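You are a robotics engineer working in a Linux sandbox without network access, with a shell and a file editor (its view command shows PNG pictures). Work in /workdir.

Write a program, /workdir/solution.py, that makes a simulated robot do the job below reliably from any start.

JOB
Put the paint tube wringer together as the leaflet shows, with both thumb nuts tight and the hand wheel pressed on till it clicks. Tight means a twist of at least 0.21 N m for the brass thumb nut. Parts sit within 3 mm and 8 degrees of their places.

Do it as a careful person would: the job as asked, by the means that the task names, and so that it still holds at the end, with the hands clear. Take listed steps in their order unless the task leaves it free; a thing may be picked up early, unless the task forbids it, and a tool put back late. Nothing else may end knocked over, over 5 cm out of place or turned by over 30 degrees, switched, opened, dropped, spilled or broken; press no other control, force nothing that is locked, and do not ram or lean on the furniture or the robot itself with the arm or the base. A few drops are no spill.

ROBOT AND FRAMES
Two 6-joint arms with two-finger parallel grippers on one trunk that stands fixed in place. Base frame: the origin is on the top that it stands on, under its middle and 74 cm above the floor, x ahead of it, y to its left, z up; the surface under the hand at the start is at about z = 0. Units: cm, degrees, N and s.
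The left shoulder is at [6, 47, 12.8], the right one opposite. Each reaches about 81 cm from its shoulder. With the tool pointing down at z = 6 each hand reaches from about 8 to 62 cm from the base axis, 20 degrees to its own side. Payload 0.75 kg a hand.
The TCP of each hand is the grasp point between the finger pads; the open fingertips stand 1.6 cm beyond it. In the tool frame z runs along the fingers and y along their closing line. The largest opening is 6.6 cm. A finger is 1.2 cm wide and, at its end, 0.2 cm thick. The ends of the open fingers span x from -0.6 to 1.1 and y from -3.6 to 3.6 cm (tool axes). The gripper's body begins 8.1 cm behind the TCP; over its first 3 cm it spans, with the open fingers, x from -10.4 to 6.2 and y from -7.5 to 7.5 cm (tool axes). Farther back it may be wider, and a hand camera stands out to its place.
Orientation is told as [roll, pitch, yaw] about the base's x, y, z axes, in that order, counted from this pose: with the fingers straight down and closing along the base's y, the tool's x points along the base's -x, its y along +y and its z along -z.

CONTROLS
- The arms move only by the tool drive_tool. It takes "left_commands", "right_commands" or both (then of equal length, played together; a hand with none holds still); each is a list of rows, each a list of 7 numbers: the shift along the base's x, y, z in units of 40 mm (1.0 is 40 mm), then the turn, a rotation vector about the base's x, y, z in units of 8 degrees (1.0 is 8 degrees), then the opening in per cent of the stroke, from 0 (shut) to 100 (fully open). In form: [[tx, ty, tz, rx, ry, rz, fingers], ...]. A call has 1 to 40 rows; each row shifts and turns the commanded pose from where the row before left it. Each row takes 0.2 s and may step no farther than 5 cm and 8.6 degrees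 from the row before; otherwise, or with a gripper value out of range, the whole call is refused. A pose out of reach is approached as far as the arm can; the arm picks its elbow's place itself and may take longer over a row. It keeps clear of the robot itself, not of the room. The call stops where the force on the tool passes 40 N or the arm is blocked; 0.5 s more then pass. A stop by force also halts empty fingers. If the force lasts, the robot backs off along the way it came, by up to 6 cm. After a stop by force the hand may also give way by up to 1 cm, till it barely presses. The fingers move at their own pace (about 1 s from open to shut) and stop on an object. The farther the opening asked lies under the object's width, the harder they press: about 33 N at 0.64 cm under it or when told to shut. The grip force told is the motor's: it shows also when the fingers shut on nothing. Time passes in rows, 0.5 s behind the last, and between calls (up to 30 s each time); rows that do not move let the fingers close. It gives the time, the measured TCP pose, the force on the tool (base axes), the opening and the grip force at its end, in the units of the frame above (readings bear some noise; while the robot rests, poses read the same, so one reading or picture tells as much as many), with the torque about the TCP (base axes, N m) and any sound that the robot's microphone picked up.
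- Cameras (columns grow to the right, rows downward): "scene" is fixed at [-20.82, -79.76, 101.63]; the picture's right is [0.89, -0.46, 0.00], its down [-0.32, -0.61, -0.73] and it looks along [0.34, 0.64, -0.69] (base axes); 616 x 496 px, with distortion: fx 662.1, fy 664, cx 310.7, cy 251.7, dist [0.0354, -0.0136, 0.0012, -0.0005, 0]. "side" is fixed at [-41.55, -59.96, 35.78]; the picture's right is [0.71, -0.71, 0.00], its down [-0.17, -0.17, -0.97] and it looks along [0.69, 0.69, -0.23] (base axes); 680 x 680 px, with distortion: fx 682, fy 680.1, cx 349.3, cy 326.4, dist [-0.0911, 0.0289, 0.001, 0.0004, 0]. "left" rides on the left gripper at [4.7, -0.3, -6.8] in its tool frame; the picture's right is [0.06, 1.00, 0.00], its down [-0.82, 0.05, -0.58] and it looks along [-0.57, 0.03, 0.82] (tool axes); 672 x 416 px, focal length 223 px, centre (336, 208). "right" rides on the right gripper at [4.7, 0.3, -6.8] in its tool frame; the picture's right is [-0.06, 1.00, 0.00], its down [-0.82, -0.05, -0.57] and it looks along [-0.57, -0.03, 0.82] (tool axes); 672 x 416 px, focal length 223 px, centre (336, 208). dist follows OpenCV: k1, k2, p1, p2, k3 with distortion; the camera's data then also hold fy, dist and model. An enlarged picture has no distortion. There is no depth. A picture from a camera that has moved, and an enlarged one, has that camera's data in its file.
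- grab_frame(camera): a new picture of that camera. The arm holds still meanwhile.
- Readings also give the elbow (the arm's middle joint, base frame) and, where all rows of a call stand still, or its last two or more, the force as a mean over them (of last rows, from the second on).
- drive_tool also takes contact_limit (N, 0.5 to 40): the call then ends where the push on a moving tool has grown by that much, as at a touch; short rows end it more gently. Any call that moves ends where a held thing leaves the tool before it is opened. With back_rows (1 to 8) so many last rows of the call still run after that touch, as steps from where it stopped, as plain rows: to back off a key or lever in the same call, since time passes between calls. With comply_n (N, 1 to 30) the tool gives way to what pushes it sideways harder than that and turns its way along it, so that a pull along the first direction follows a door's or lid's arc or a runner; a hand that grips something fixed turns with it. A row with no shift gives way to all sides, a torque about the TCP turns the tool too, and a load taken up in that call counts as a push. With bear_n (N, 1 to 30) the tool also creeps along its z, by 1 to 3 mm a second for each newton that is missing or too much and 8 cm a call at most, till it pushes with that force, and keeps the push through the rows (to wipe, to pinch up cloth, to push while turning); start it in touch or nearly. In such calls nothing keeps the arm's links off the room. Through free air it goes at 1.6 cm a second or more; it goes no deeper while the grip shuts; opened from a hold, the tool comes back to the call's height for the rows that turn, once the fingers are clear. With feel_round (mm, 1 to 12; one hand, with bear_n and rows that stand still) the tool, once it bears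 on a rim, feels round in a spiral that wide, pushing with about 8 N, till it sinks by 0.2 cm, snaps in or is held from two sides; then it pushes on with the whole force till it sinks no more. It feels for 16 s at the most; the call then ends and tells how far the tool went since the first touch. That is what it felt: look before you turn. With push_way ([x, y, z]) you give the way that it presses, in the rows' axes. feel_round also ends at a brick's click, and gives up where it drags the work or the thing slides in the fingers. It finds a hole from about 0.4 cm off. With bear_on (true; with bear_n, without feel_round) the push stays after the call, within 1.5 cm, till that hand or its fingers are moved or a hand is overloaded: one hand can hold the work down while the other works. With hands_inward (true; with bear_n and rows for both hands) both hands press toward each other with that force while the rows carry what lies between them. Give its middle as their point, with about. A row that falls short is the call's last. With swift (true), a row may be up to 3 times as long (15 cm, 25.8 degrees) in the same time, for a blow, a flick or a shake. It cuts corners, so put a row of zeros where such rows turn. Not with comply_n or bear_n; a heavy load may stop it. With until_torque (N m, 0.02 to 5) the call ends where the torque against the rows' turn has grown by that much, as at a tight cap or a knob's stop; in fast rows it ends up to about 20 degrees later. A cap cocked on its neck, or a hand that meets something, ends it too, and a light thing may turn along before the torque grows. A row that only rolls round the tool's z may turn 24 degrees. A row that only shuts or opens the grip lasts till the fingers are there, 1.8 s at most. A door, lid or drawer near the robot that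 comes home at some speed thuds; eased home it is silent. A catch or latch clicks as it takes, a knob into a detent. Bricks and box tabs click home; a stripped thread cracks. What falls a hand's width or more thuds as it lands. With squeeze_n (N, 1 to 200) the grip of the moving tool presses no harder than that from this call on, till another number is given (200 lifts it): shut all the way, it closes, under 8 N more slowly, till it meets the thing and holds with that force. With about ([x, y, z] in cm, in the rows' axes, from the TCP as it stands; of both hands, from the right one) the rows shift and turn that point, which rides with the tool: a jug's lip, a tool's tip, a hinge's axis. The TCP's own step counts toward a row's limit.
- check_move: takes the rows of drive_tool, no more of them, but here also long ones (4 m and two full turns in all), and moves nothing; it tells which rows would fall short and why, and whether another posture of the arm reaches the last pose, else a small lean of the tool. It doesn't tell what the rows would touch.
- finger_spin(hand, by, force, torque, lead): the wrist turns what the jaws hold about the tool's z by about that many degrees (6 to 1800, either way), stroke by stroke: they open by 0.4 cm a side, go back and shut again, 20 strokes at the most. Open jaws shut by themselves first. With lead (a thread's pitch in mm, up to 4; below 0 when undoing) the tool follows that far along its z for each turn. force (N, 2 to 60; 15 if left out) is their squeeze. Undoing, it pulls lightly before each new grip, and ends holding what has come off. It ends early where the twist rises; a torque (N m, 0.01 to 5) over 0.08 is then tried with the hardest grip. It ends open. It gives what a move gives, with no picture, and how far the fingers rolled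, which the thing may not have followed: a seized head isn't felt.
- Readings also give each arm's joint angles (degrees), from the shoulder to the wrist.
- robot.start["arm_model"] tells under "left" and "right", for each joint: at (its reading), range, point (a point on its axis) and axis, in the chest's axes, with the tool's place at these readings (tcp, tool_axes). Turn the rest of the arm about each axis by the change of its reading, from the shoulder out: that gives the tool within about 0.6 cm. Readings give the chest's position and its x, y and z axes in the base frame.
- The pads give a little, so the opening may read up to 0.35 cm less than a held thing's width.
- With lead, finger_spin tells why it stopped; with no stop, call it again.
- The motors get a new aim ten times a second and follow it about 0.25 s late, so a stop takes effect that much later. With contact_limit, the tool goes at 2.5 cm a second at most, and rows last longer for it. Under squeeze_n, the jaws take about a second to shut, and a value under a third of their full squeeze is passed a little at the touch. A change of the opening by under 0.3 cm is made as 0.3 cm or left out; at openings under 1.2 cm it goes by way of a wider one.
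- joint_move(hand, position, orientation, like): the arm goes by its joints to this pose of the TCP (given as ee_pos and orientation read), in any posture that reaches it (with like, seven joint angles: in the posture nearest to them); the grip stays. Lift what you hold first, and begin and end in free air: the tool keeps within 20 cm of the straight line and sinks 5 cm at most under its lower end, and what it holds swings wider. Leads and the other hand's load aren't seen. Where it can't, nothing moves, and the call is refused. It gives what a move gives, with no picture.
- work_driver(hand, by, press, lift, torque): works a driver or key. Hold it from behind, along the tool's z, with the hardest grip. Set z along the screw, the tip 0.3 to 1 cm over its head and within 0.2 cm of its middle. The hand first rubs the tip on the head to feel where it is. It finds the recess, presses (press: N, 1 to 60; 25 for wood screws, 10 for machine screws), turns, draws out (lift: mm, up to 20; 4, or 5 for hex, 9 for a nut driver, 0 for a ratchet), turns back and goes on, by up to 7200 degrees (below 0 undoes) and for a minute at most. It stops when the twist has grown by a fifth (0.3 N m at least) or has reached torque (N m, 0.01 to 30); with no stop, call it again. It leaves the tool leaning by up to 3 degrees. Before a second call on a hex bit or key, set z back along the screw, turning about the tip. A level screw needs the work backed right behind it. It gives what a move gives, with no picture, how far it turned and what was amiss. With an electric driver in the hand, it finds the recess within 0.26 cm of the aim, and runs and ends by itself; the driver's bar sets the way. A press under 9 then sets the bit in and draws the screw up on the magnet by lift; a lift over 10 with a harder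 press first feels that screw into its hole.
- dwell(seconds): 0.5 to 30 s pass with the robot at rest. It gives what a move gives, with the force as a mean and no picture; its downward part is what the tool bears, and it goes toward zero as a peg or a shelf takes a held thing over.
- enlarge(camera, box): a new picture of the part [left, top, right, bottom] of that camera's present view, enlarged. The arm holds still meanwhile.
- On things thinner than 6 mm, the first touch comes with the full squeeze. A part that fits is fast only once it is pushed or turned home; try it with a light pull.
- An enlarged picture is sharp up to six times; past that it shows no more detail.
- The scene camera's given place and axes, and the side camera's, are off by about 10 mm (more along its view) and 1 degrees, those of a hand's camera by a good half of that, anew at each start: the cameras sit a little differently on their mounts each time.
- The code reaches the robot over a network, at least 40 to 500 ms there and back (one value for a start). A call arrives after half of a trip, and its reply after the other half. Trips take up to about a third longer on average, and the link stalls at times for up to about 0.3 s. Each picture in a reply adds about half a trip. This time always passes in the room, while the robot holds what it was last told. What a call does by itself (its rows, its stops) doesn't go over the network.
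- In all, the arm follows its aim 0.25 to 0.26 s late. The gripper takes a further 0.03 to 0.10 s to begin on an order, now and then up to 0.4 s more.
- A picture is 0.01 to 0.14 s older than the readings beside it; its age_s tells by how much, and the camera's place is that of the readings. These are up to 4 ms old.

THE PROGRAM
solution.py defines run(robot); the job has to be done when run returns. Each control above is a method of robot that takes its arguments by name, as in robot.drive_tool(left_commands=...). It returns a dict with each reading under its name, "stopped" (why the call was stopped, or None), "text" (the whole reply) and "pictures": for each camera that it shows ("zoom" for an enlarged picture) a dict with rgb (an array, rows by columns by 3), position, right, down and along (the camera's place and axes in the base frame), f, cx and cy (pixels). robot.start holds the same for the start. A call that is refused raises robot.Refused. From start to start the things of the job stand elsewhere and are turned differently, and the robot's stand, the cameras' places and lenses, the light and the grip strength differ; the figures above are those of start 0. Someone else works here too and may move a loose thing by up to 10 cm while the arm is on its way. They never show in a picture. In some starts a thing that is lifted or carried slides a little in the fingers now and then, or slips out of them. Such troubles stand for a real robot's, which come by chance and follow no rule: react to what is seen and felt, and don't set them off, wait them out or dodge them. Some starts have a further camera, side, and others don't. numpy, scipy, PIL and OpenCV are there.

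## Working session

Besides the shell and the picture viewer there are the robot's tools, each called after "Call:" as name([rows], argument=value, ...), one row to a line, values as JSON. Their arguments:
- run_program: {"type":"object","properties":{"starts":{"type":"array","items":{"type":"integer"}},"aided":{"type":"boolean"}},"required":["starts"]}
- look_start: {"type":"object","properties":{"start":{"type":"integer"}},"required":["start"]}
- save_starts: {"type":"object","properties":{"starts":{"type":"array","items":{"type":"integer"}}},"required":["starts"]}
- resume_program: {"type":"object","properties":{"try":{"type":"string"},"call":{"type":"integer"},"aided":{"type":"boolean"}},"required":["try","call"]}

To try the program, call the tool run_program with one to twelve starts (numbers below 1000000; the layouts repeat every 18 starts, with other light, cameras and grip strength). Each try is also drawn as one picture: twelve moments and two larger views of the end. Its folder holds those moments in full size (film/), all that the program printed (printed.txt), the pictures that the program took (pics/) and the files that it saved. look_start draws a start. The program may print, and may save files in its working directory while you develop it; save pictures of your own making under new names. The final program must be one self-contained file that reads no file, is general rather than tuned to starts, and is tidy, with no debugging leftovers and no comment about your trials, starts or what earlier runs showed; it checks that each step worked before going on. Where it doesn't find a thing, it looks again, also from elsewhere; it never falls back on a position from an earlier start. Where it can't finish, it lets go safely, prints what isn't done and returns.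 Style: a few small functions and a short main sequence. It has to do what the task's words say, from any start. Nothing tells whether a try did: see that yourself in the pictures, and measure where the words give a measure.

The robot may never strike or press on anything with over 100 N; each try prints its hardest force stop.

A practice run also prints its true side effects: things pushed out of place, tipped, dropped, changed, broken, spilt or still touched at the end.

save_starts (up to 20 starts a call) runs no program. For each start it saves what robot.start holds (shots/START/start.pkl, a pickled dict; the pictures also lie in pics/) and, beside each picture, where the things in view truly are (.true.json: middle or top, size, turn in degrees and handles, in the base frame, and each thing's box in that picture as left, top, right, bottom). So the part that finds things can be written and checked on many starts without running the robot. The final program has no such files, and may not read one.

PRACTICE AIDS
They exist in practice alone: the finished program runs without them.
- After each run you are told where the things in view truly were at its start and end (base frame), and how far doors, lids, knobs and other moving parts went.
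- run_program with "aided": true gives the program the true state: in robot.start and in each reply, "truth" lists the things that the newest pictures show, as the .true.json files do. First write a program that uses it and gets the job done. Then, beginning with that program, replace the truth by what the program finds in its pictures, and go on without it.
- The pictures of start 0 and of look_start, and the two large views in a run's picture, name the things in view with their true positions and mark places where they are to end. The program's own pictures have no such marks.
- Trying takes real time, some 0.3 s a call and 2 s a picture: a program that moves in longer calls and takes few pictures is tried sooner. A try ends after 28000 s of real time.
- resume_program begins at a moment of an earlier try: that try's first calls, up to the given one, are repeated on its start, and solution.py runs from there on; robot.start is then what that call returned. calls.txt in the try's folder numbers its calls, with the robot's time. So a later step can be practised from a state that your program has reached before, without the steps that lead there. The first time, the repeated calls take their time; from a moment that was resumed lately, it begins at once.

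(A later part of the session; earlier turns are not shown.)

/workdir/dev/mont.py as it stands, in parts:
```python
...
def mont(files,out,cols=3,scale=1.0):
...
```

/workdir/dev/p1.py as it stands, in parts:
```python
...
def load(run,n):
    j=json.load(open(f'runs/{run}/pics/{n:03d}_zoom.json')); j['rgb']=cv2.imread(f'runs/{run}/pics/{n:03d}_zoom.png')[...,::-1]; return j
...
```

```bash
cd /workdir; cat dev/arm0.py; cat dev/x4.py
```

```text
# ---------------------------------------------------------------- the arms

UPPER_ARM, FOREARM, HAND = 30.594, 30.0, 20.0
FLANGE = np.array([[0, 0, 1.0], [0, 1, 0], [-1, 0, 0]])
LOWEST, HIGHEST = np.radians([[-170, -160, -5, -120, 12, -168], [170, -12, 160, 120, 121, 168]])
PLAY = np.radians([0.19, 1.12, 0.55, 0.21, 0.31, 0.2])  # how far friction holds each joint back from its aim


def about(axis, angle):
    R, c, s = np.eye(3), np.cos(angle), np.sin(angle)
    i, j = (axis + 1) % 3, (axis + 2) % 3
    R[i, i], R[i, j], R[j, i], R[j, j] = c, -s, s, c
    return R


def downward(yaw=0.0, pitch=0.0, roll=0.0):
    return turn(Z, yaw) @ turn(Y, pitch) @ turn(X, roll) @ np.diag([-1.0, 1, -1])


def forward(shoulder, q):
    A = about(2, q[0]) @ about(1, q[1])
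    B = A @ about(1, q[2])
    C = B @ about(0, q[3]) @ about(1, q[4]) @ about(0, q[5])
    return pose(shoulder + UPPER_ARM * A[:, 0] + FOREARM * B[:, 0] + HAND * C[:, 0], C @ FLANGE)


def joints(shoulder, T):
    w = T[:3, 3] - HAND * T[:3, 2] - shoulder
    d = np.linalg.norm(w)
    lift = np.arcsin(w[2] / d) + np.arccos(np.clip((UPPER_ARM ** 2 + d * d - FOREARM ** 2) / (2 * UPPER_ARM * d), -1, 1))
    bend = np.arccos(np.clip((d * d - UPPER_ARM ** 2 - FOREARM ** 2) / (2 * UPPER_ARM * FOREARM), -1, 1))
    swing = np.arctan2(w[1], w[0])
    M = (about(2, swing) @ about(1, bend - lift)).T @ T[:3, :3] @ FLANGE.T
    return np.array([swing, -lift, bend, np.arctan2(M[1, 0], -M[2, 0]), np.arccos(np.clip(M[0, 0], -1, 1)), np.arctan2(M[0, 1], M[0, 2])])


class Arm:
    def __init__(self, robot, name):
        self.robot, self.name = robot, name
        self.shoulder = np.array([6, 47 if name == 'left' else -47, 12.8])
        self.offsets, self.slack, self.opening = np.zeros(6), np.zeros(6), 6.6
        self.read(robot.start)

    def read(self, reply):
        roll, pitch, yaw = reply[self.name + '_orientation']
        self.q = joints(self.shoulder, pose(reply[self.name + '_ee_pos'], downward(yaw, pitch, roll)))
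        self.width, self.reply = reply[self.name + '_width'], reply

    @property
    def tool(self):
        return forward(self.shoulder, self.q + self.offsets)

    def solve(self, T):
        return joints(self.shoulder, T) - self.offsets

    def drive(self, aims, **options):
        rows, last = [], self.q + self.slack
        for aim in aims:
            A, B = forward(self.shoulder, last), forward(self.shoulder, aim)
            step = np.r_[(B[:3, 3] - A[:3, 3]) / 4, np.degrees(rotvec(B[:3, :3] @ A[:3, :3].T)) / 8]
            n = int(max(np.linalg.norm(step[:3]) / 1.2, np.linalg.norm(step[3:]) / 1.05)) + 1
            rows += [[*(step / n).tolist(), float(np.clip(self.opening / 0.066, 0, 100))]] * n
            last = aim
        before, first = self.q, self.q + self.slack
        for i in range(0, len(rows), 40):
            self.read(self.robot.drive_tool(**{self.name + '_commands': rows[i:i + 40]}, **options))
            if self.reply['stopped']:
                break
        self.slack = last - self.q
        LOG.append((self.name, before, first, last, self.q, self.reply['stopped'], self.reply['clock'], self.reply[self.name + '_contact_force']))

    def move(self, T, pace=3.5, **options):
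        A, goal = self.tool, self.solve(T)
        n = int(max(np.linalg.norm(T[:3, 3] - A[:3, 3]) / pace, abs(goal - self.q)[3:].max() / np.radians(7))) + 1
        aims, last, slack = [], self.q, self.slack.clip(-PLAY, PLAY)
        for t in np.r_[1:n, n - 0.5, n - 0.15, n] / n:
            R = forward(self.shoulder, self.q + self.offsets + t * (goal - self.q))[:3, :3]
            q = self.solve(pose(A[:3, 3] + t * (T[:3, 3] - A[:3, 3]), R))
            slack, last = (slack + 4 * (q - last)).clip(-PLAY, PLAY), q
            aims.append(q + slack)
        self.drive(aims, **options)
        self.slack = np.where(abs(slack) < PLAY, self.slack.clip(-PLAY, PLAY), slack)

import pickle
LOG=[]; SHOTS=[]; OUT=[]
def run(robot):
    try: main(robot)
    finally: pickle.dump((LOG,SHOTS,OUT),open('log.pkl','wb'))
def snap(s,box,tag):
    r=s.robot.enlarge(camera=s.name,box=box); pic=r['pictures']['zoom']
    SHOTS.append(dict(pic,hand=s.name,tag=tag,T=s.tool,q=s.q,w=s.width))
def shot(s,pt=None,k=1,tag='',uv=None):
    sg=1 if s.name=='left' else -1
    if uv is None:
        T=s.tool; c=apply(T,[4.7,-.3*sg,-6.8]); ax=T[:3,:3]@np.array([[.06*sg,1,0],[-.82,.05*sg,-.58],[-.57,.03*sg,.82]]).T
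        v=ax.T@(np.array(pt)-c); uv=np.array([336,208])+222.6*v[:2]/v[2]
    w,h=336/k,208/k
    u=np.clip(uv,[w,h],[672-w,416-h])
    snap(s,[round(u[0]-w),round(u[1]-h),round(u[0]+w),round(u[1]+h)],tag)
def main(robot):
    L,R=Arm(robot,'left'),Arm(robot,'right')
    tr=robot.start['truth']
    def at(n,k=0):
        c=[t['centre'] for t in tr if t['name']==n]
        return np.array(c[k]) if k<len(c) else None
    for A,s in ((R,-1),(L,1)):
        A.move(pose([*A.tool[:2,3],31],A.tool[:3,:3])); A.move(pose([26,32*s,31],downward(-90*s)))
    F=at('wringer frame')
    for A,s in ((R,-1),(L,1)):
        shot(A,k=2.4,uv=(336,205),tag='fingers')
        for y in (32,12):
            A.move(pose([26,y*s,31],downward(-90*s)))
            snap(A,[0,0,336,208],'survey'); snap(A,[336,0,672,208],'survey')
        if F is not None:
          for yaw,d in (((-90,3),(-10,3),(70,3),(-160,3)) if s>0 else ((90,9),(20,9),(140,9))):
            p=np.r_[F[:2]-d*turn(Z,yaw)[:2,0],18] if s>0 else np.r_[F[:2]+[-2,-11],18]
            A.move(pose(p,downward(yaw))); shot(A,F,1.7,'frame')
        for n,k in (('brass roller',0),('steel roller',0),('bridge plate',0),('white spacer block',0),('white spacer block',1),('red pressure block',0),('red pressure block',1),('brass thumb nut',0),('brass thumb nut',1),('tube bed',0),('hand wheel',0)):
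            p=at(n,k)
            if p is None or (p[1]>0)!=(s>0): continue
            yaw=-90*s if p[0]>33 else -45*s if p[0]>12 else 0
            t=np.r_[p[:2]+[0,0],15]
            A.move(pose([*A.tool[:2,3],18],A.tool[:3,:3])); A.move(pose([*t[:2],18],downward(yaw)))
            if np.linalg.norm(p[:2]-F[:2]-[2,0])>13 and np.linalg.norm(p[:2])>14: A.move(pose([*t[:2],p[2]+9],downward(yaw)))
            shot(A,p,2.5 if 'roller' in n or 'plate' in n else 4,f'{n}:{k}')
        A.move(pose([*A.tool[:2,3],20],A.tool[:3,:3])); A.move(pose([26,32*s,31],downward(-90*s)))
```

```bash
cd /workdir; cat dev/f4.py; echo ------; cat dev/f5.py; echo -----; cat dev/g1.py; echo ------; cat dev/g2.py; echo -----; cat dev/viz.py; echo ----; cat dev/mont.py
```

```text
import sys; sys.path.insert(0,'dev')
from bundle import *; from mont import mont
import pickle,json,time
def frame(zb,x0,hw,hs,yp,ht,zt,zs,sx,xd,yd,zd,cz,cx,cy,rs,rs2,cs,rd,rd2,cd,zst,r,bx=6.5,by=7.5):
    B=[np.vstack([box((-bx,bx),(-by,by),(.6+r,))]+[box((-bx+i,bx-i),(-by+i,by-i),(z,)) for i,z in [(r-r*np.cos(a),zb-r+r*np.sin(a)) for a in np.radians([0,22.5,45,67.5,90])]])]
    for s in (1,-1):
        y=s*yp
        B.append(box((x0-hs,x0+hs),(y-ht,y+ht),(zb,zs)))
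        for e in (1,-1):
            B.append(np.vstack([box((x0+e*hs,x0+e*hw),(y-ht,y+ht),(zb,zt-cz)),box((x0+e*(hs+cx),x0+e*hw),(y-ht+cy,y+ht-cy),(zt,))]))
        B.append(lathe([(zt,rs),(zst-cs,rs),(zst,rs2)],(x0-s*sx,y),24))
        B.append(lathe([(zb,rd),(zd-cd,rd),(zd,rd2)],(xd,s*yd),24))
    return Shape(B,.15)
if __name__=='__main__':
    P,T,M=pickle.load(open('dev/frame_fit.pkl','rb'))
    V=[View(s) for st in (0,2) for s in pickle.load(open(f'runs/005_start{st}/log.pkl','rb'))[1][8:]]
    P.update(r=.2,zb=1.8,zst=12.29,bx=6.5,by=7.5)
    P,T=bundle(frame,P,[k for k in P if k not in('zb','by')],V,T,rounds=[(3,2.5)]*3+[(2,)]*2)
    pickle.dump((P,T,M),open('dev/frame_fit2.pkl','wb'))
------
import sys; sys.path.insert(0,'dev')
from bundle import *
from kin0 import ik,fk,jac
import pickle
from scipy.optimize import least_squares
np.set_printoptions(precision=2,suppress=True,linewidth=250)
P,T,M=pickle.load(open('dev/frame_fit2.pkl','rb'))
for st,F in ((0,[29,9,0]),(2,[24,4,0])):
  for hand in ('left','right'):
    S=np.array([6,47. if hand=='left' else -47,12.8])
    D=[(t,m) for t,(s,m) in zip(T,M) if s==st and m['hand']==hand]
    mount=np.mean([twist(inv(pose(m['p'],m['R']))@campose(m)) for t,m in D],0); Mn=untwist(mount)
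    if st==0: print(hand,'mount',np.round(Mn[:3].T,4).tolist())
    qr=[ik(S,(campose(m)@inv(Mn))[:3,3],(campose(m)@inv(Mn))[:3,:3]) for t,m in D]
    def dq(v):
        o=[]
        for (t,m),q in zip(D,qr):
            W=pose(F)@inv(t)@inv(Mn@untwist(v)); o.append((ik(S,W[:3,3],W[:3,:3])-q+np.pi)%(2*np.pi)-np.pi)
        return np.degrees(o)
    s=least_squares(lambda v:np.r_[(dq(v)-dq(v).mean(0)).ravel(),v[:3]/.4*.2,v[3:]/.01*.2],np.zeros(6),loss='soft_l1',f_scale=.2)
    d=dq(s.x); print(st,hand,'mount err',s.x[:3],np.degrees(s.x[3:]),'mean',d.mean(0),'sd',d.std(0))
    if hand=='left':
        for x,q,(t,m) in list(zip(d-d.mean(0),qr,D))[:20]: print(x,np.degrees(q).round(0),m['side'].round(0))
-----
import sys; sys.path.insert(0,'dev')
from bundle import *; from mont import mont
import pickle
np.set_printoptions(precision=2,suppress=True,linewidth=250)
def fingers(w,xa=-.25,xb=.95,t=.12,xc=-2.,xd=2.7,yi=.45,yo=1.9,zb=-3.0,gap=0.,zt=1.6,yi2=None,yo2=None,za=1.6):
    B=[]
    for s in (1,-1):
        y0=w/2+gap
        tip=[(x,s*(y0+y),z) for x,z in ((xa,za),(xb,zt)) for y in (0,t)]
        B.append(np.vstack([tip,box((xc,xd),(s*(y0+yi),s*(y0+yo)),(zb,))]))
    S=Shape(B,.1)
    keep=S.points[:,2]>-1.6
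    for n in ('points','along','n1','n2','sharp'): setattr(S,n,getattr(S,n)[keep])
    return S
if __name__=='__main__':
    SH=[s for st in (0,2) for s in pickle.load(open(f'runs/005_start{st}/log.pkl','rb'))[1][:8]]
    SH=[s for s in SH if s['w']>.5]
    V=[View(s) for s in SH]; W=[s['w'] for s in SH]
    Ts=[inv(campose(s))@pose(s['p'],s['R']) for s in SH]
    for k in range(0,12,3):
        S=fingers(W[k]); T=shift_search(V[k],S,Ts[k],rng=60); T,a=fit(V[k],S,T,reaches=(30,16,8,4),prior=(Ts[k],[.6]*3+[.012]*3)); print(a)
        Ts[k:k+3]=[T]*3
    mont([draw(v,[(fingers(w),T)]) for v,w,T in zip(V,W,Ts)],'v/a.png',3,.8)
    pickle.dump(Ts,open('dev/g1.pkl','wb'))
------
from g1 import *
from scipy.optimize import least_squares
SH=[s for st in (0,2) for s in pickle.load(open(f'runs/005_start{st}/log.pkl','rb'))[1][:8]]
SH=[s for s in SH if s['w']>.5]
V=[View(s) for s in SH]; W=[s['w'] for s in SH]
T0=[inv(campose(s))@pose(s['p'],s['R']) for s in SH]
# outline lines from the dark mask
def lines(v):
    g=cv2.GaussianBlur(v.rgb.max(2).astype(np.float32),(0,0),.8)
    out=[]
    m=(g<105).astype(np.uint8); m=cv2.morphologyEx(m,cv2.MORPH_OPEN,np.ones((3,3)))
    return m
P=dict(xa=-.25,xb=.95,t=.12,xc=-2.,xd=2.0,yi=.45,yo=1.9,gap=0.,za=1.6)
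def polar(v,S,T0):
    best=(-9,)
    im=np.log(v.smooth(1.4).mean(2))
    for dz in np.arange(-1.2,1.21,.1):
        T=pose(T0[:3,3]*(1+dz/9.1),T0[:3,:3]); idx=shown(v,S,T); idx=idx[S.facing(inv(T)[:3,3])[1][idx]&(S.points[idx,2]>.2)]
        uv,ac,_=trace(v,S,T,idx); o=v.project(apply(T,S.points[idx]+.01*(S.n1+S.n2)[idx]))-uv; ac=ac*np.sign((o*ac).sum(1))[:,None]
        sh=np.mgrid[-60:61:2,-60:61:2].reshape(2,-1).T
        f=lambda k:cv2.remap(im,(uv+k*ac+sh[:,None]).astype(np.float32),None,cv2.INTER_NEAREST)
        s=np.clip(f(3)-f(-3),-.3,.3).mean(1)
        if s.max()>best[0]:
            d=sh[s.argmax()]; best=(s.max(),pose(T[:3,3]+np.r_[d*T[2,3]/v.f,0],T[:3,:3]))
    return best
Ts=list(T0)
for k in range(0,12,3):
    a,T=polar(V[k],fingers(W[k],**P),T0[k]); print(a); Ts[k:k+3]=[T]*3
import bundle as B
for it in range(14):
    reach=[14,14,10,8,8,6,4,4,3,3,2.5,2.5,2.5,2.5][it]
    free=list(P); m=len(free); H=np.diag(np.r_[np.ones(m)*300,np.zeros(24)]); g=np.zeros(len(H)); sc=[]
    for k,v in enumerate(V):
        S,D=deriv(lambda **p:fingers(W[k],**p),P,free); idx=shown(v,S,Ts[k])
        if reach>4: idx=idx[S.facing(inv(Ts[k])[:3,3])[1][idx]]
        sc.append(agreement(v,S,Ts[k],idx))
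        uv,ac,J=trace(v,S,Ts[k],idx); off,st=steps_across(v,uv,ac,reach)
        like=st*np.exp(-.5*(off/(reach*.5))**2); sh=like/(like.sum(1,keepdims=True)+.15); w=sh.sum(1); r=(sh*off).sum(1)
        A=np.zeros((len(idx),len(H))); A[:,:m]=(D[:,idx]*J[None,:,:3]).sum(2).T; i=m+6*(k//3); A[:,i:i+6]=J
        H+=(A.T*w)@A; g+=A.T@r
    for k in range(4):
        i=m+6*k; h=np.array([10]*3+[3e5]*3); H[i:i+6,i:i+6]+=np.diag(h); g[i:i+6]-=h*twist(inv(T0[3*k])@Ts[3*k])
    H[1,1]+=1e6
    d=np.linalg.solve(H,g)
    for n,x in zip(free,d): P[n]+=x
    Ts=[Ts[k]@untwist(d[m+6*(k//3):][:6]) for k in range(12)]
print({n:round(float(x),3) for n,x in P.items()},np.round(sc,2))
for k in range(0,12,3):
    e=twist(T0[k]@inv(Ts[k])); print(e[:3],np.degrees(e[3:]), 'cam in tool',inv(Ts[k])[:3,3])
mont([draw(v,[(fingers(w,**P),T)]) for v,w,T in zip(V,W,Ts)],'v/a.png',3,.8)
pickle.dump((P,Ts),open('dev/g2.pkl','wb'))
-----
import cv2,numpy as np
from geo import *
def draw(view,items,others=(),scale=1,im=None):
    if im is None: im=cv2.resize(view.rgb[...,::-1],None,fx=scale,fy=scale,interpolation=cv2.INTER_CUBIC)
    for k,(shape,T) in enumerate(items):
        idx=shown(view,shape,T,others,most=5000)
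        for u in view.project(apply(T,shape.points[idx])):
            u=(u+.5)*scale-.5
            cv2.circle(im,(int(round(u[0]*8)),int(round(u[1]*8))),6,[(255,0,255),(0,0,255),(255,128,0),(0,200,255)][k%4],-1,cv2.LINE_AA,3)
    return im
def campose(s):
    R=np.c_[s['right'],s['down'],s['along']]; u,_,v=np.linalg.svd(R)
    return pose(s['position'],u@v)
----
import sys,cv2,numpy as np
def mont(files,out,cols=3,scale=1.0):
    ims=[cv2.imread(f) if isinstance(f,str) else f for f in files]
    h=max(i.shape[0] for i in ims); w=max(i.shape[1] for i in ims)
    o=[]
    for f,i in zip(files,ims):
        c=np.zeros((h,w,3),np.uint8); c[:i.shape[0],:i.shape[1]]=i
        if isinstance(f,str): cv2.putText(c,f.split('/')[-1][:-4],(4,16),0,0.55,(0,255,255),2)
        o.append(c)
    while len(o)%cols: o.append(np.zeros((h,w,3),np.uint8))
    m=np.vstack([np.hstack(o[i:i+cols]) for i in range(0,len(o),cols)])
    if scale!=1: m=cv2.resize(m,None,fx=scale,fy=scale,interpolation=cv2.INTER_AREA)
    cv2.imwrite(out,m)
if __name__=='__main__':
    mont(sys.argv[4:],sys.argv[1],int(sys.argv[2]),float(sys.argv[3]))
```

```bash
cd /workdir; cat dev/p1.py; echo -----; cat dev/p2.py; echo ----; cat dev/bundle.py; echo; python3 -c "
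import pickle
print(pickle.load(open('dev/frame_fit2.pkl','rb'))[0] if isinstance(pickle.load(open('dev/frame_fit2.pkl','rb')),tuple) else pickle.load(open('dev/frame_fit2.pkl','rb')))"; ls runs; cat shots/0/pics/000_scene.true.json | head -c 3000
```

```text
import sys; sys.path.insert(0,'dev')
from bundle import *; from mont import mont
import pickle,json,time,glob
np.set_printoptions(precision=2,suppress=True,linewidth=250)
def block(a=.6,b=.6,h=.7,cx=.1,cy=.08,cz=.12,L=1.05,yi=.6,yo=.85,hf=.45,fy=.08,fz=.1):
    B=[np.vstack([box((-a,a),(-b,b),(cz-h,h-cz)),box((cx-a,a-cx),(cy-b,b-cy),(-h,h))])]
    for s in (1,-1): B.append(np.vstack([box((-L,L),(s*yi,),(fz-hf,hf-fz)),box((-L,L),(s*(yi+fy),s*yo),(-hf,hf))]))
    return Shape(B,.05)
def nut(rh=.95,zh=-.3,rr=1.38,zr=.58,rt=1.32,ro=.33,h=.7,zr0=-.25):
    return Shape([lathe([(-h,rh),(zh,rh)]),lathe([(zh,rt),(zr0,rr),(zr,rr),(h,rt)])],.06,holes=[((0,0,h),ro,1),((0,0,-h),ro,-1)])
def wheel(rh=.9,z0=-1.5,zd=.1,R=2.27,amp=.08,c=.15,cz=.15,h=1.5,ch=.05):
    B=[lathe([(z0,rh-ch),(z0+ch,rh),(zd+.1,rh)])]
    for k in range(6):
        a=np.radians(np.r_[np.linspace(-15,15,7),np.linspace(165,195,7)]); r=R+amp*np.cos(12*a); a=a+k*np.pi/6
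        B.append(np.vstack([np.c_[(r-i)*np.cos(a),(r-i)*np.sin(a),0*a+z] for z,i in ((zd,c),(zd+cz,0),(h-cz,0),(h,c))]))
    return Shape(B,.08)
def roller(R=1.24,L=3.3,c=.1,cz=.1,rc=.8,Lc=3.9,rj=.6,Lj=5.6,rs=.4,Ls=7.3,cs=.1,stub=True):
    B=[lathe([(-L,R-c),(cz-L,R),(L-cz,R),(L,R-c)]),lathe([(-Lc,rc),(Lc,rc)]),lathe([(-Lj,rj),(Lj,rj)])]
    if stub: B.append(lathe([(Lj,rs),(Ls-2*cs,rs),(Ls,rs-cs)]))
    return Shape(B,.1)
def plate(a=2.3,b=5.7,h=.4,hx=1.523,hy=4.578,r=.38):
    return Shape([box((-a,a),(-b,b),(-h,h))],.1,holes=[((-s*hx,s*hy,u*h),r,u) for s in (1,-1) for u in (1,-1)])
def bed(a=1.7,b=2.8,h=2.4,zt=2.2):
    return Shape([box((-a,a),(-b,b),(-h,h))],.1)
def load(run,n):
    j=json.load(open(f'runs/{run}/pics/{n:03d}_zoom.json')); j['rgb']=cv2.imread(f'runs/{run}/pics/{n:03d}_zoom.png')[...,::-1]; return j
def shots(run): return pickle.load(open(f'runs/{run}/log.pkl','rb'))[1]
a70,a71,a80,a81=[shots(r) for r in ('007_start0','007_start1','008_start0','008_start1')]
up=lambda ys:[turn(Z,y) for y in ys]
D=dict(
 block=(block,[(s,[22.6,-14.8,1.3]) for s in [load('003_start0',6)]+a70[6:10]]+[(s,[19.5,-9.8,.7]) for s in [load('003_start0',10),a70[10]]+a80[6:8]],up(range(0,180,10))),
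 nut=(nut,[(s,[31.5,-20.9,1.3]) for s in [load('003_start0',15)]+a80[:3]],up([0])),
 wheel=(wheel,[(s,[47,-21.3,1.7]) for s in [load('003_start0',19),load('003_start0',24)]+a80[3:6]]+[(s,[37.3,-17.9,2.1]) for s in a81[:3]],up(range(0,30,6))+[turn(Z,y)@turn(Y,53)@turn(Z,k) for y in range(0,360,15) for k in (0,10,20)]),
 brass=(roller,[(s,[25,29,2.4]) for s in [load('003_start0',42)]+a71[:3]],[turn(X,90)]),
 steel=(lambda **p:roller(**p,stub=False),[(s,[31.5,29,2.4]) for s in [load('003_start0',45)]+a71[3:5]],[turn(X,90)]),
 plate=(plate,[(load('003_start0',47),[39.5,29,1.8])],up([0])),
 bed=(bed,[(load('003_start0',29),[39.4,-4.3,3])]+[(s,[41.1,-6,3]) for s in a81[3:]],up(range(0,180,10))))
if __name__=='__main__':
    ims=[]; out={}
    for name,(build,L,Rs) in D.items():
        S=build(); Ts=[]
        for s,p in L:
            v=View(s); C=inv(campose(s)); t=time.time()
            G,sc=search(v,S,[C@pose(np.array(p)+d*unit(p-np.array(s['position'])),R) for R in Rs for d in (-.7,0,.7)],2.0)
            t1=time.time()-t
            T,a=max((fit(v,S,T,reaches=(3*sc,2*sc,sc,4)) for T in G),key=lambda r:r[1]); Ts.append(T)
            print(name,round(a,2),round(sc,1),round(t1,2),round(time.time()-t,2)); ims.append(draw(v,[(S,T)]))
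        out[name]=Ts
    pickle.dump(out,open('dev/p1.pkl','wb'))
    mont(ims,'v/a.png',6,.5)
-----
from p1 import *
import inspect
T=pickle.load(open('dev/p1.pkl','rb'))
df=lambda f:{k:v.default for k,v in inspect.signature(f).parameters.items() if k!='stub'}
ims=[]; out={}
for name,f,fixed in (('block',block,['L']),('nut',nut,['h','rr']),('wheel',wheel,['h','z0']),('brass',roller,['Lj']),('steel',roller,['Lj','rs','Ls','cs']),('plate',plate,['b','h']),('bed',bed,['b','zt'])):
    V=[View(s) for s,p in D[name][1]]; P=df(f); build=D[name][0]; print(name)
    P,Ts=bundle(build,P,[k for k in P if k not in fixed],V,T[name],rounds=((8,6),(6,5),(5,4),(4,3),(3,),(3,),(2.5,),(2.5,)),least=.2,hold=100)
    S=build(**P); out[name]=(P,Ts)
    k=np.argsort([-agreement(v,S,t,shown(v,S,t)) for v,t in zip(V,Ts)])
    for i in k[[0,-1]][:2 if name in('block','nut','wheel','brass') else 1]: ims.append(draw(V[i],[(S,Ts[i])]))
pickle.dump(out,open('dev/p2.pkl','wb'))
mont(ims,'v/a.png',3,1)
----
from viz import *
from scipy.spatial import cKDTree
def deriv(build,P,free):
    S=build(**P); D=[]
    f=lambda s:np.c_[s.points,(s.n1+s.n2)*2,abs(s.along)*2]
    for n in free:
        S2=build(**{**P,n:P[n]+.004})
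        d,j=cKDTree(f(S2)).query(f(S)); v=S2.points[j]-S.points; v-=(v*S2.along[j]).sum(1,keepdims=True)*S2.along[j]
        v[np.linalg.norm(v,axis=1)>.02]=0
        D.append(v/.004)
    return S,np.array(D)
def bundle(build,P,free,views,Ts,others=None,rounds=((6,4),(4,3),(3,2.5),(2.5,2.5),(2.5,2.5)),verbose=True,args=None,groups=None,hold=1,least=.3):
    P=dict(P); Ts=list(Ts); groups=groups or list(range(len(views))); G=sorted(set(groups)); m=len(free)
    for reaches in rounds:
        if not args: S,D=deriv(build,P,free)
        H=np.diag(np.r_[np.ones(m)*hold,np.ones(6*len(G))*1e-1]); g=np.zeros(len(H)); sc=[]
        for k,v in enumerate(views):
            if args: S,D=deriv(lambda **p:build(args[k],**p),P,free)
            o=others[k] if others else ()
            if callable(o): o=o(Ts[k])
            if len(G)==len(views): Ts[k],a=fit(v,S,Ts[k],o,reaches)
            else: a=agreement(v,S,Ts[k],shown(v,S,Ts[k],o))
            sc.append(a)
            if a<least: continue
            idx=shown(v,S,Ts[k],o,most=2000); uv,ac,J=trace(v,S,Ts[k],idx); off,st=steps_across(v,uv,ac,reaches[-1])
            like=st*np.exp(-.5*(off/(reaches[-1]*.5))**2); sh=like/(like.sum(1,keepdims=True)+.15); w=sh.sum(1); r=(sh*off).sum(1)
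            K=(D[:,idx]*J[None,:,:3]).sum(2).T
            A=np.zeros((len(idx),len(H))); A[:,:m]=K; i=m+6*G.index(groups[k]); A[:,i:i+6]=J
            H+=(A.T*w)@A; g+=A.T@r
        d=np.linalg.solve(H,g)
        for n,x in zip(free,d): P[n]+=x
        for k in range(len(views)):
            i=m+6*G.index(groups[k]); Ts[k]=Ts[k]@untwist(d[i:i+6])
    sd=np.sqrt(np.diag(np.linalg.inv(H)))*2
    if verbose: print({n:(round(float(P[n]),3),round(float(s),3)) for n,s in zip(free,sd)}); print('scores',np.round(sc,2))
    return P,Ts
def shift_search(view,shape,T,others=(),rng=40):
    idx=shown(view,shape,T,others); uv,ac,_=trace(view,shape,T,idx)
    im=view.smooth(2.0); gx,gy=cv2.Sobel(im,-1,1,0)/4,cv2.Sobel(im,-1,0,1)/4
    best=[]
    sh=np.mgrid[-rng:rng+1:3,-rng:rng+1:3].reshape(2,-1).T
    at=(uv[None]+sh[:,None]).astype(np.float32)
    g=cv2.remap(gx,at,None,cv2.INTER_NEAREST)*ac[:,:1]+cv2.remap(gy,at,None,cv2.INTER_NEAREST)*ac[:,1:]
    g=(g*g).sum(2); s=(g/(g+.03**2)).mean(1); d=sh[s.argmax()]
    c=uv.mean(0); a,b=unit(view.ray(c)),unit(view.ray(c+d))
    return untwist(np.r_[0,0,0,np.cross(a,b)])@T

{'zb': 1.8, 'x0': np.float64(1.9912041936967781), 'hw': np.float64(2.2331355372878523), 'hs': np.float64(0.6485680928936778), 'yp': np.float64(4.578071278532763), 'ht': np.float64(0.4991826096517311), 'zt': np.float64(10.468520207094919), 'zs': np.float64(5.070120027605741), 'sx': np.float64(1.5228564006427303), 'xd': np.float64(-3.4877061006737597), 'yd': np.float64(1.6212219563768409), 'zd': np.float64(3.2608292807683066), 'cz': np.float64(0.20344835112152698), 'cx': np.float64(0.19930344246611195), 'cy': np.float64(0.08760334043835434), 'rs': np.float64(0.2995486154656128), 'rs2': np.float64(0.2053088865235317), 'cs': np.float64(0.13102407537837615), 'rd': np.float64(0.3951066482133121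), 'rd2': np.float64(0.28640494171702974), 'cd': np.float64(0.32276061452801286), 'zst': np.float64(12.282867072219478), 'r': np.float64(0.09237045409446375), 'bx': np.float64(6.4668284790533495), 'by': 7.5}
002_start0
003_start0
004_start0
004_start1
004_start4
005_start0
005_start2
006_start0
006_start1
007_start0
007_start1
008_start0
008_start1
008_start2
008_start3
009_start2
009_start3
010_start2
010_start3
010_start5
011_start2
012_start1
012_start10
012_start14
012_start17
012_start3
012_start4
012_start6
012_start7
012_start8
012_start9
{"time_s": 0.0, "things": [{"name": "brass roller", "centre": [25.0, 28.2, 2.4], "size": [2.5, 2.5, 12.9], "yaw": -54.0, "tilt": 90, "foot_top_z": [1.2, 3.6], "box": [254, 203, 283, 237]}, {"name": "steel roller", "centre": [31.5, 29.0, 2.4], "size": [2.5, 2.5, 11.2], "yaw": -55.0, "tilt": 90, "foot_top_z": [1.2, 3.6], "box": [279, 194, 305, 225]}, {"name": "white spacer block", "centre": [19.7, 12.4, 0.7], "size": [1.7, 2.1, 1.4], "yaw": 11.0, "tilt": 0, "foot_top_z": [0.0, 1.4], "box": [272, 269, 285, 282]}, {"name": "red pressure block", "centre": [22.6, -14.8, 1.3], "size": [1.7, 2.1, 1.4], "yaw": -112.0, "tilt": 0, "foot_top_z": [0.6, 2.0], "box": [348, 353, 361, 364]}, {"name": "white spacer block", "centre": [19.5, -9.8, 0.7], "size": [1.7, 2.1, 1.4], "yaw": -176.0, "tilt": 0, "foot_top_z": [0.0, 1.4], "box": [321, 341, 335, 354]}, {"name": "red pressure block", "centre": [17.2, -24.1, 0.7], "size": [1.7, 2.1, 1.4], "yaw": 146.0, "tilt": 0, "foot_top_z": [0.0, 1.4], "box": [350, 402, 361, 416]}, {"name": "bridge plate", "centre": [39.5, 29.0, 1.8], "size": [11.4, 4.6, 0.8], "yaw": -90.0, "tilt": 0, "foot_top_z": [1.4, 2.2], "box": [303, 184, 342, 219]}, {"name": "tube bed", "centre": [39.4, -4.3, 3.0], "size": [5.6, 3.4, 4.8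], "yaw": -109.0, "tilt": 0, "foot_top_z": [0.6, 5.4]}, {"name": "brass thumb nut", "centre": [10.3, 0.6, 0.7], "size": [2.8, 2.8, 1.4], "yaw": -158.0, "tilt": 0, "foot_top_z": [0.0, 1.4], "box": [254, 322, 269, 335]}, {"name": "brass thumb nut", "centre": [31.5, -20.9, 1.3], "size": [2.8, 2.8, 1.4], "yaw": 115.0, "tilt": 0, "foot_top_z": [0.6, 2.0], "box": [405, 354, 420, 370]}, {"name": "hand wheel", "centre": [47.0, -21.3, 1.7], "size": [4.7, 4.7, 3.0], "yaw": 150.0, "tilt": 53, "foot_top_z": [-1.6, 5.1], "box": [471, 319, 494, 342]}, {"name": "wringer frame", "centre": [29.0, 9.0, 6.5], "size": [15.0, 13.0, 11.7], "yaw": -90.0, "tilt": 0, "foot_top_z": [0.6, 12.3], "box": [282, 216, 368, 302]}, {"name": "wringer board", "centre": [33.0, 9.0, 1.3], "size": [62.0, 24.0, 2.6], "yaw": -90.0, "tilt": 0, "foot_top_z": [0.0, 2.6], "box": [233, 174, 474, 393]}, {"name": "wringer leaflet", "centre": [58.6, 6.8, 13.3], "size": [42.0, 19.3, 26.5], "yaw": -88.0, "tilt": 0, "foot_top_z": [0.0, 26.5], "box": [357, 84, 555, 309]}]}
```

View /workdir/start0/pics/000_scene.png

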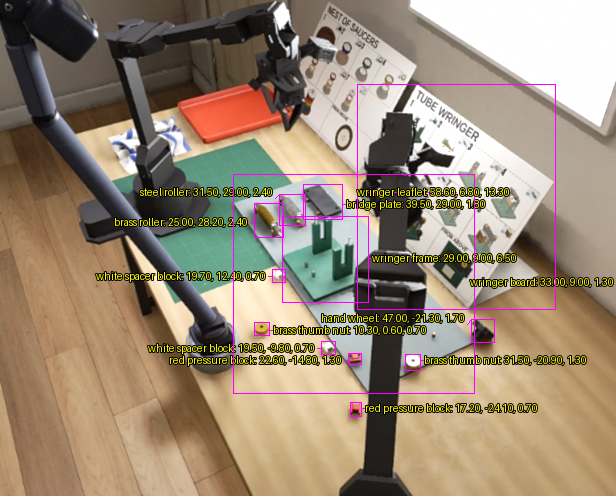

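```bash
cd /workdir; cat > dev/d12.py <<'E'
import sys; sys.path.insert(0,'dev')
import pickle,json,time,glob
from viz import *; from mont import mont
np.set_printoptions(precision=2,suppress=True,linewidth=250)
ST=[1,3,4,6,7,8,9,10,14,17]
def shots(st): return pickle.load(open(f'runs/012_start{st}/log.pkl','rb'))[1]
def truth(st):
    T={}
    for f in sorted(glob.glob(f'shots/{st}/pics/*.true.json')):
        for t in json.load(open(f))['things']:
            T[(t['name'],tuple(t['centre']))]=t
    return list(T.values())
if __name__=='__main__':
    S=shots(7); print([(s['hand'][0],s['tag']) for s in S])
    mont([s['rgb'][...,::-1] for s in S if s['tag']!='survey'],'v/a.png',4,.6)
E
python3 dev/d12.py
```

```text
[('r', 'fingers'), ('r', 'survey'), ('r', 'survey'), ('r', 'survey'), ('r', 'survey'), ('r', 'frame'), ('r', 'frame'), ('r', 'frame'), ('r', 'white spacer block:0'), ('r', 'white spacer block:1'), ('r', 'red pressure block:0'), ('r', 'red pressure block:1'), ('r', 'brass thumb nut:1'), ('r', 'tube bed:0'), ('r', 'hand wheel:0'), ('l', 'fingers'), ('l', 'survey'), ('l', 'survey'), ('l', 'survey'), ('l', 'survey'), ('l', 'frame'), ('l', 'frame'), ('l', 'frame'), ('l', 'frame'), ('l', 'brass roller:0'), ('l', 'steel roller:0'), ('l', 'bridge plate:0'), ('l', 'brass thumb nut:0')]
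```

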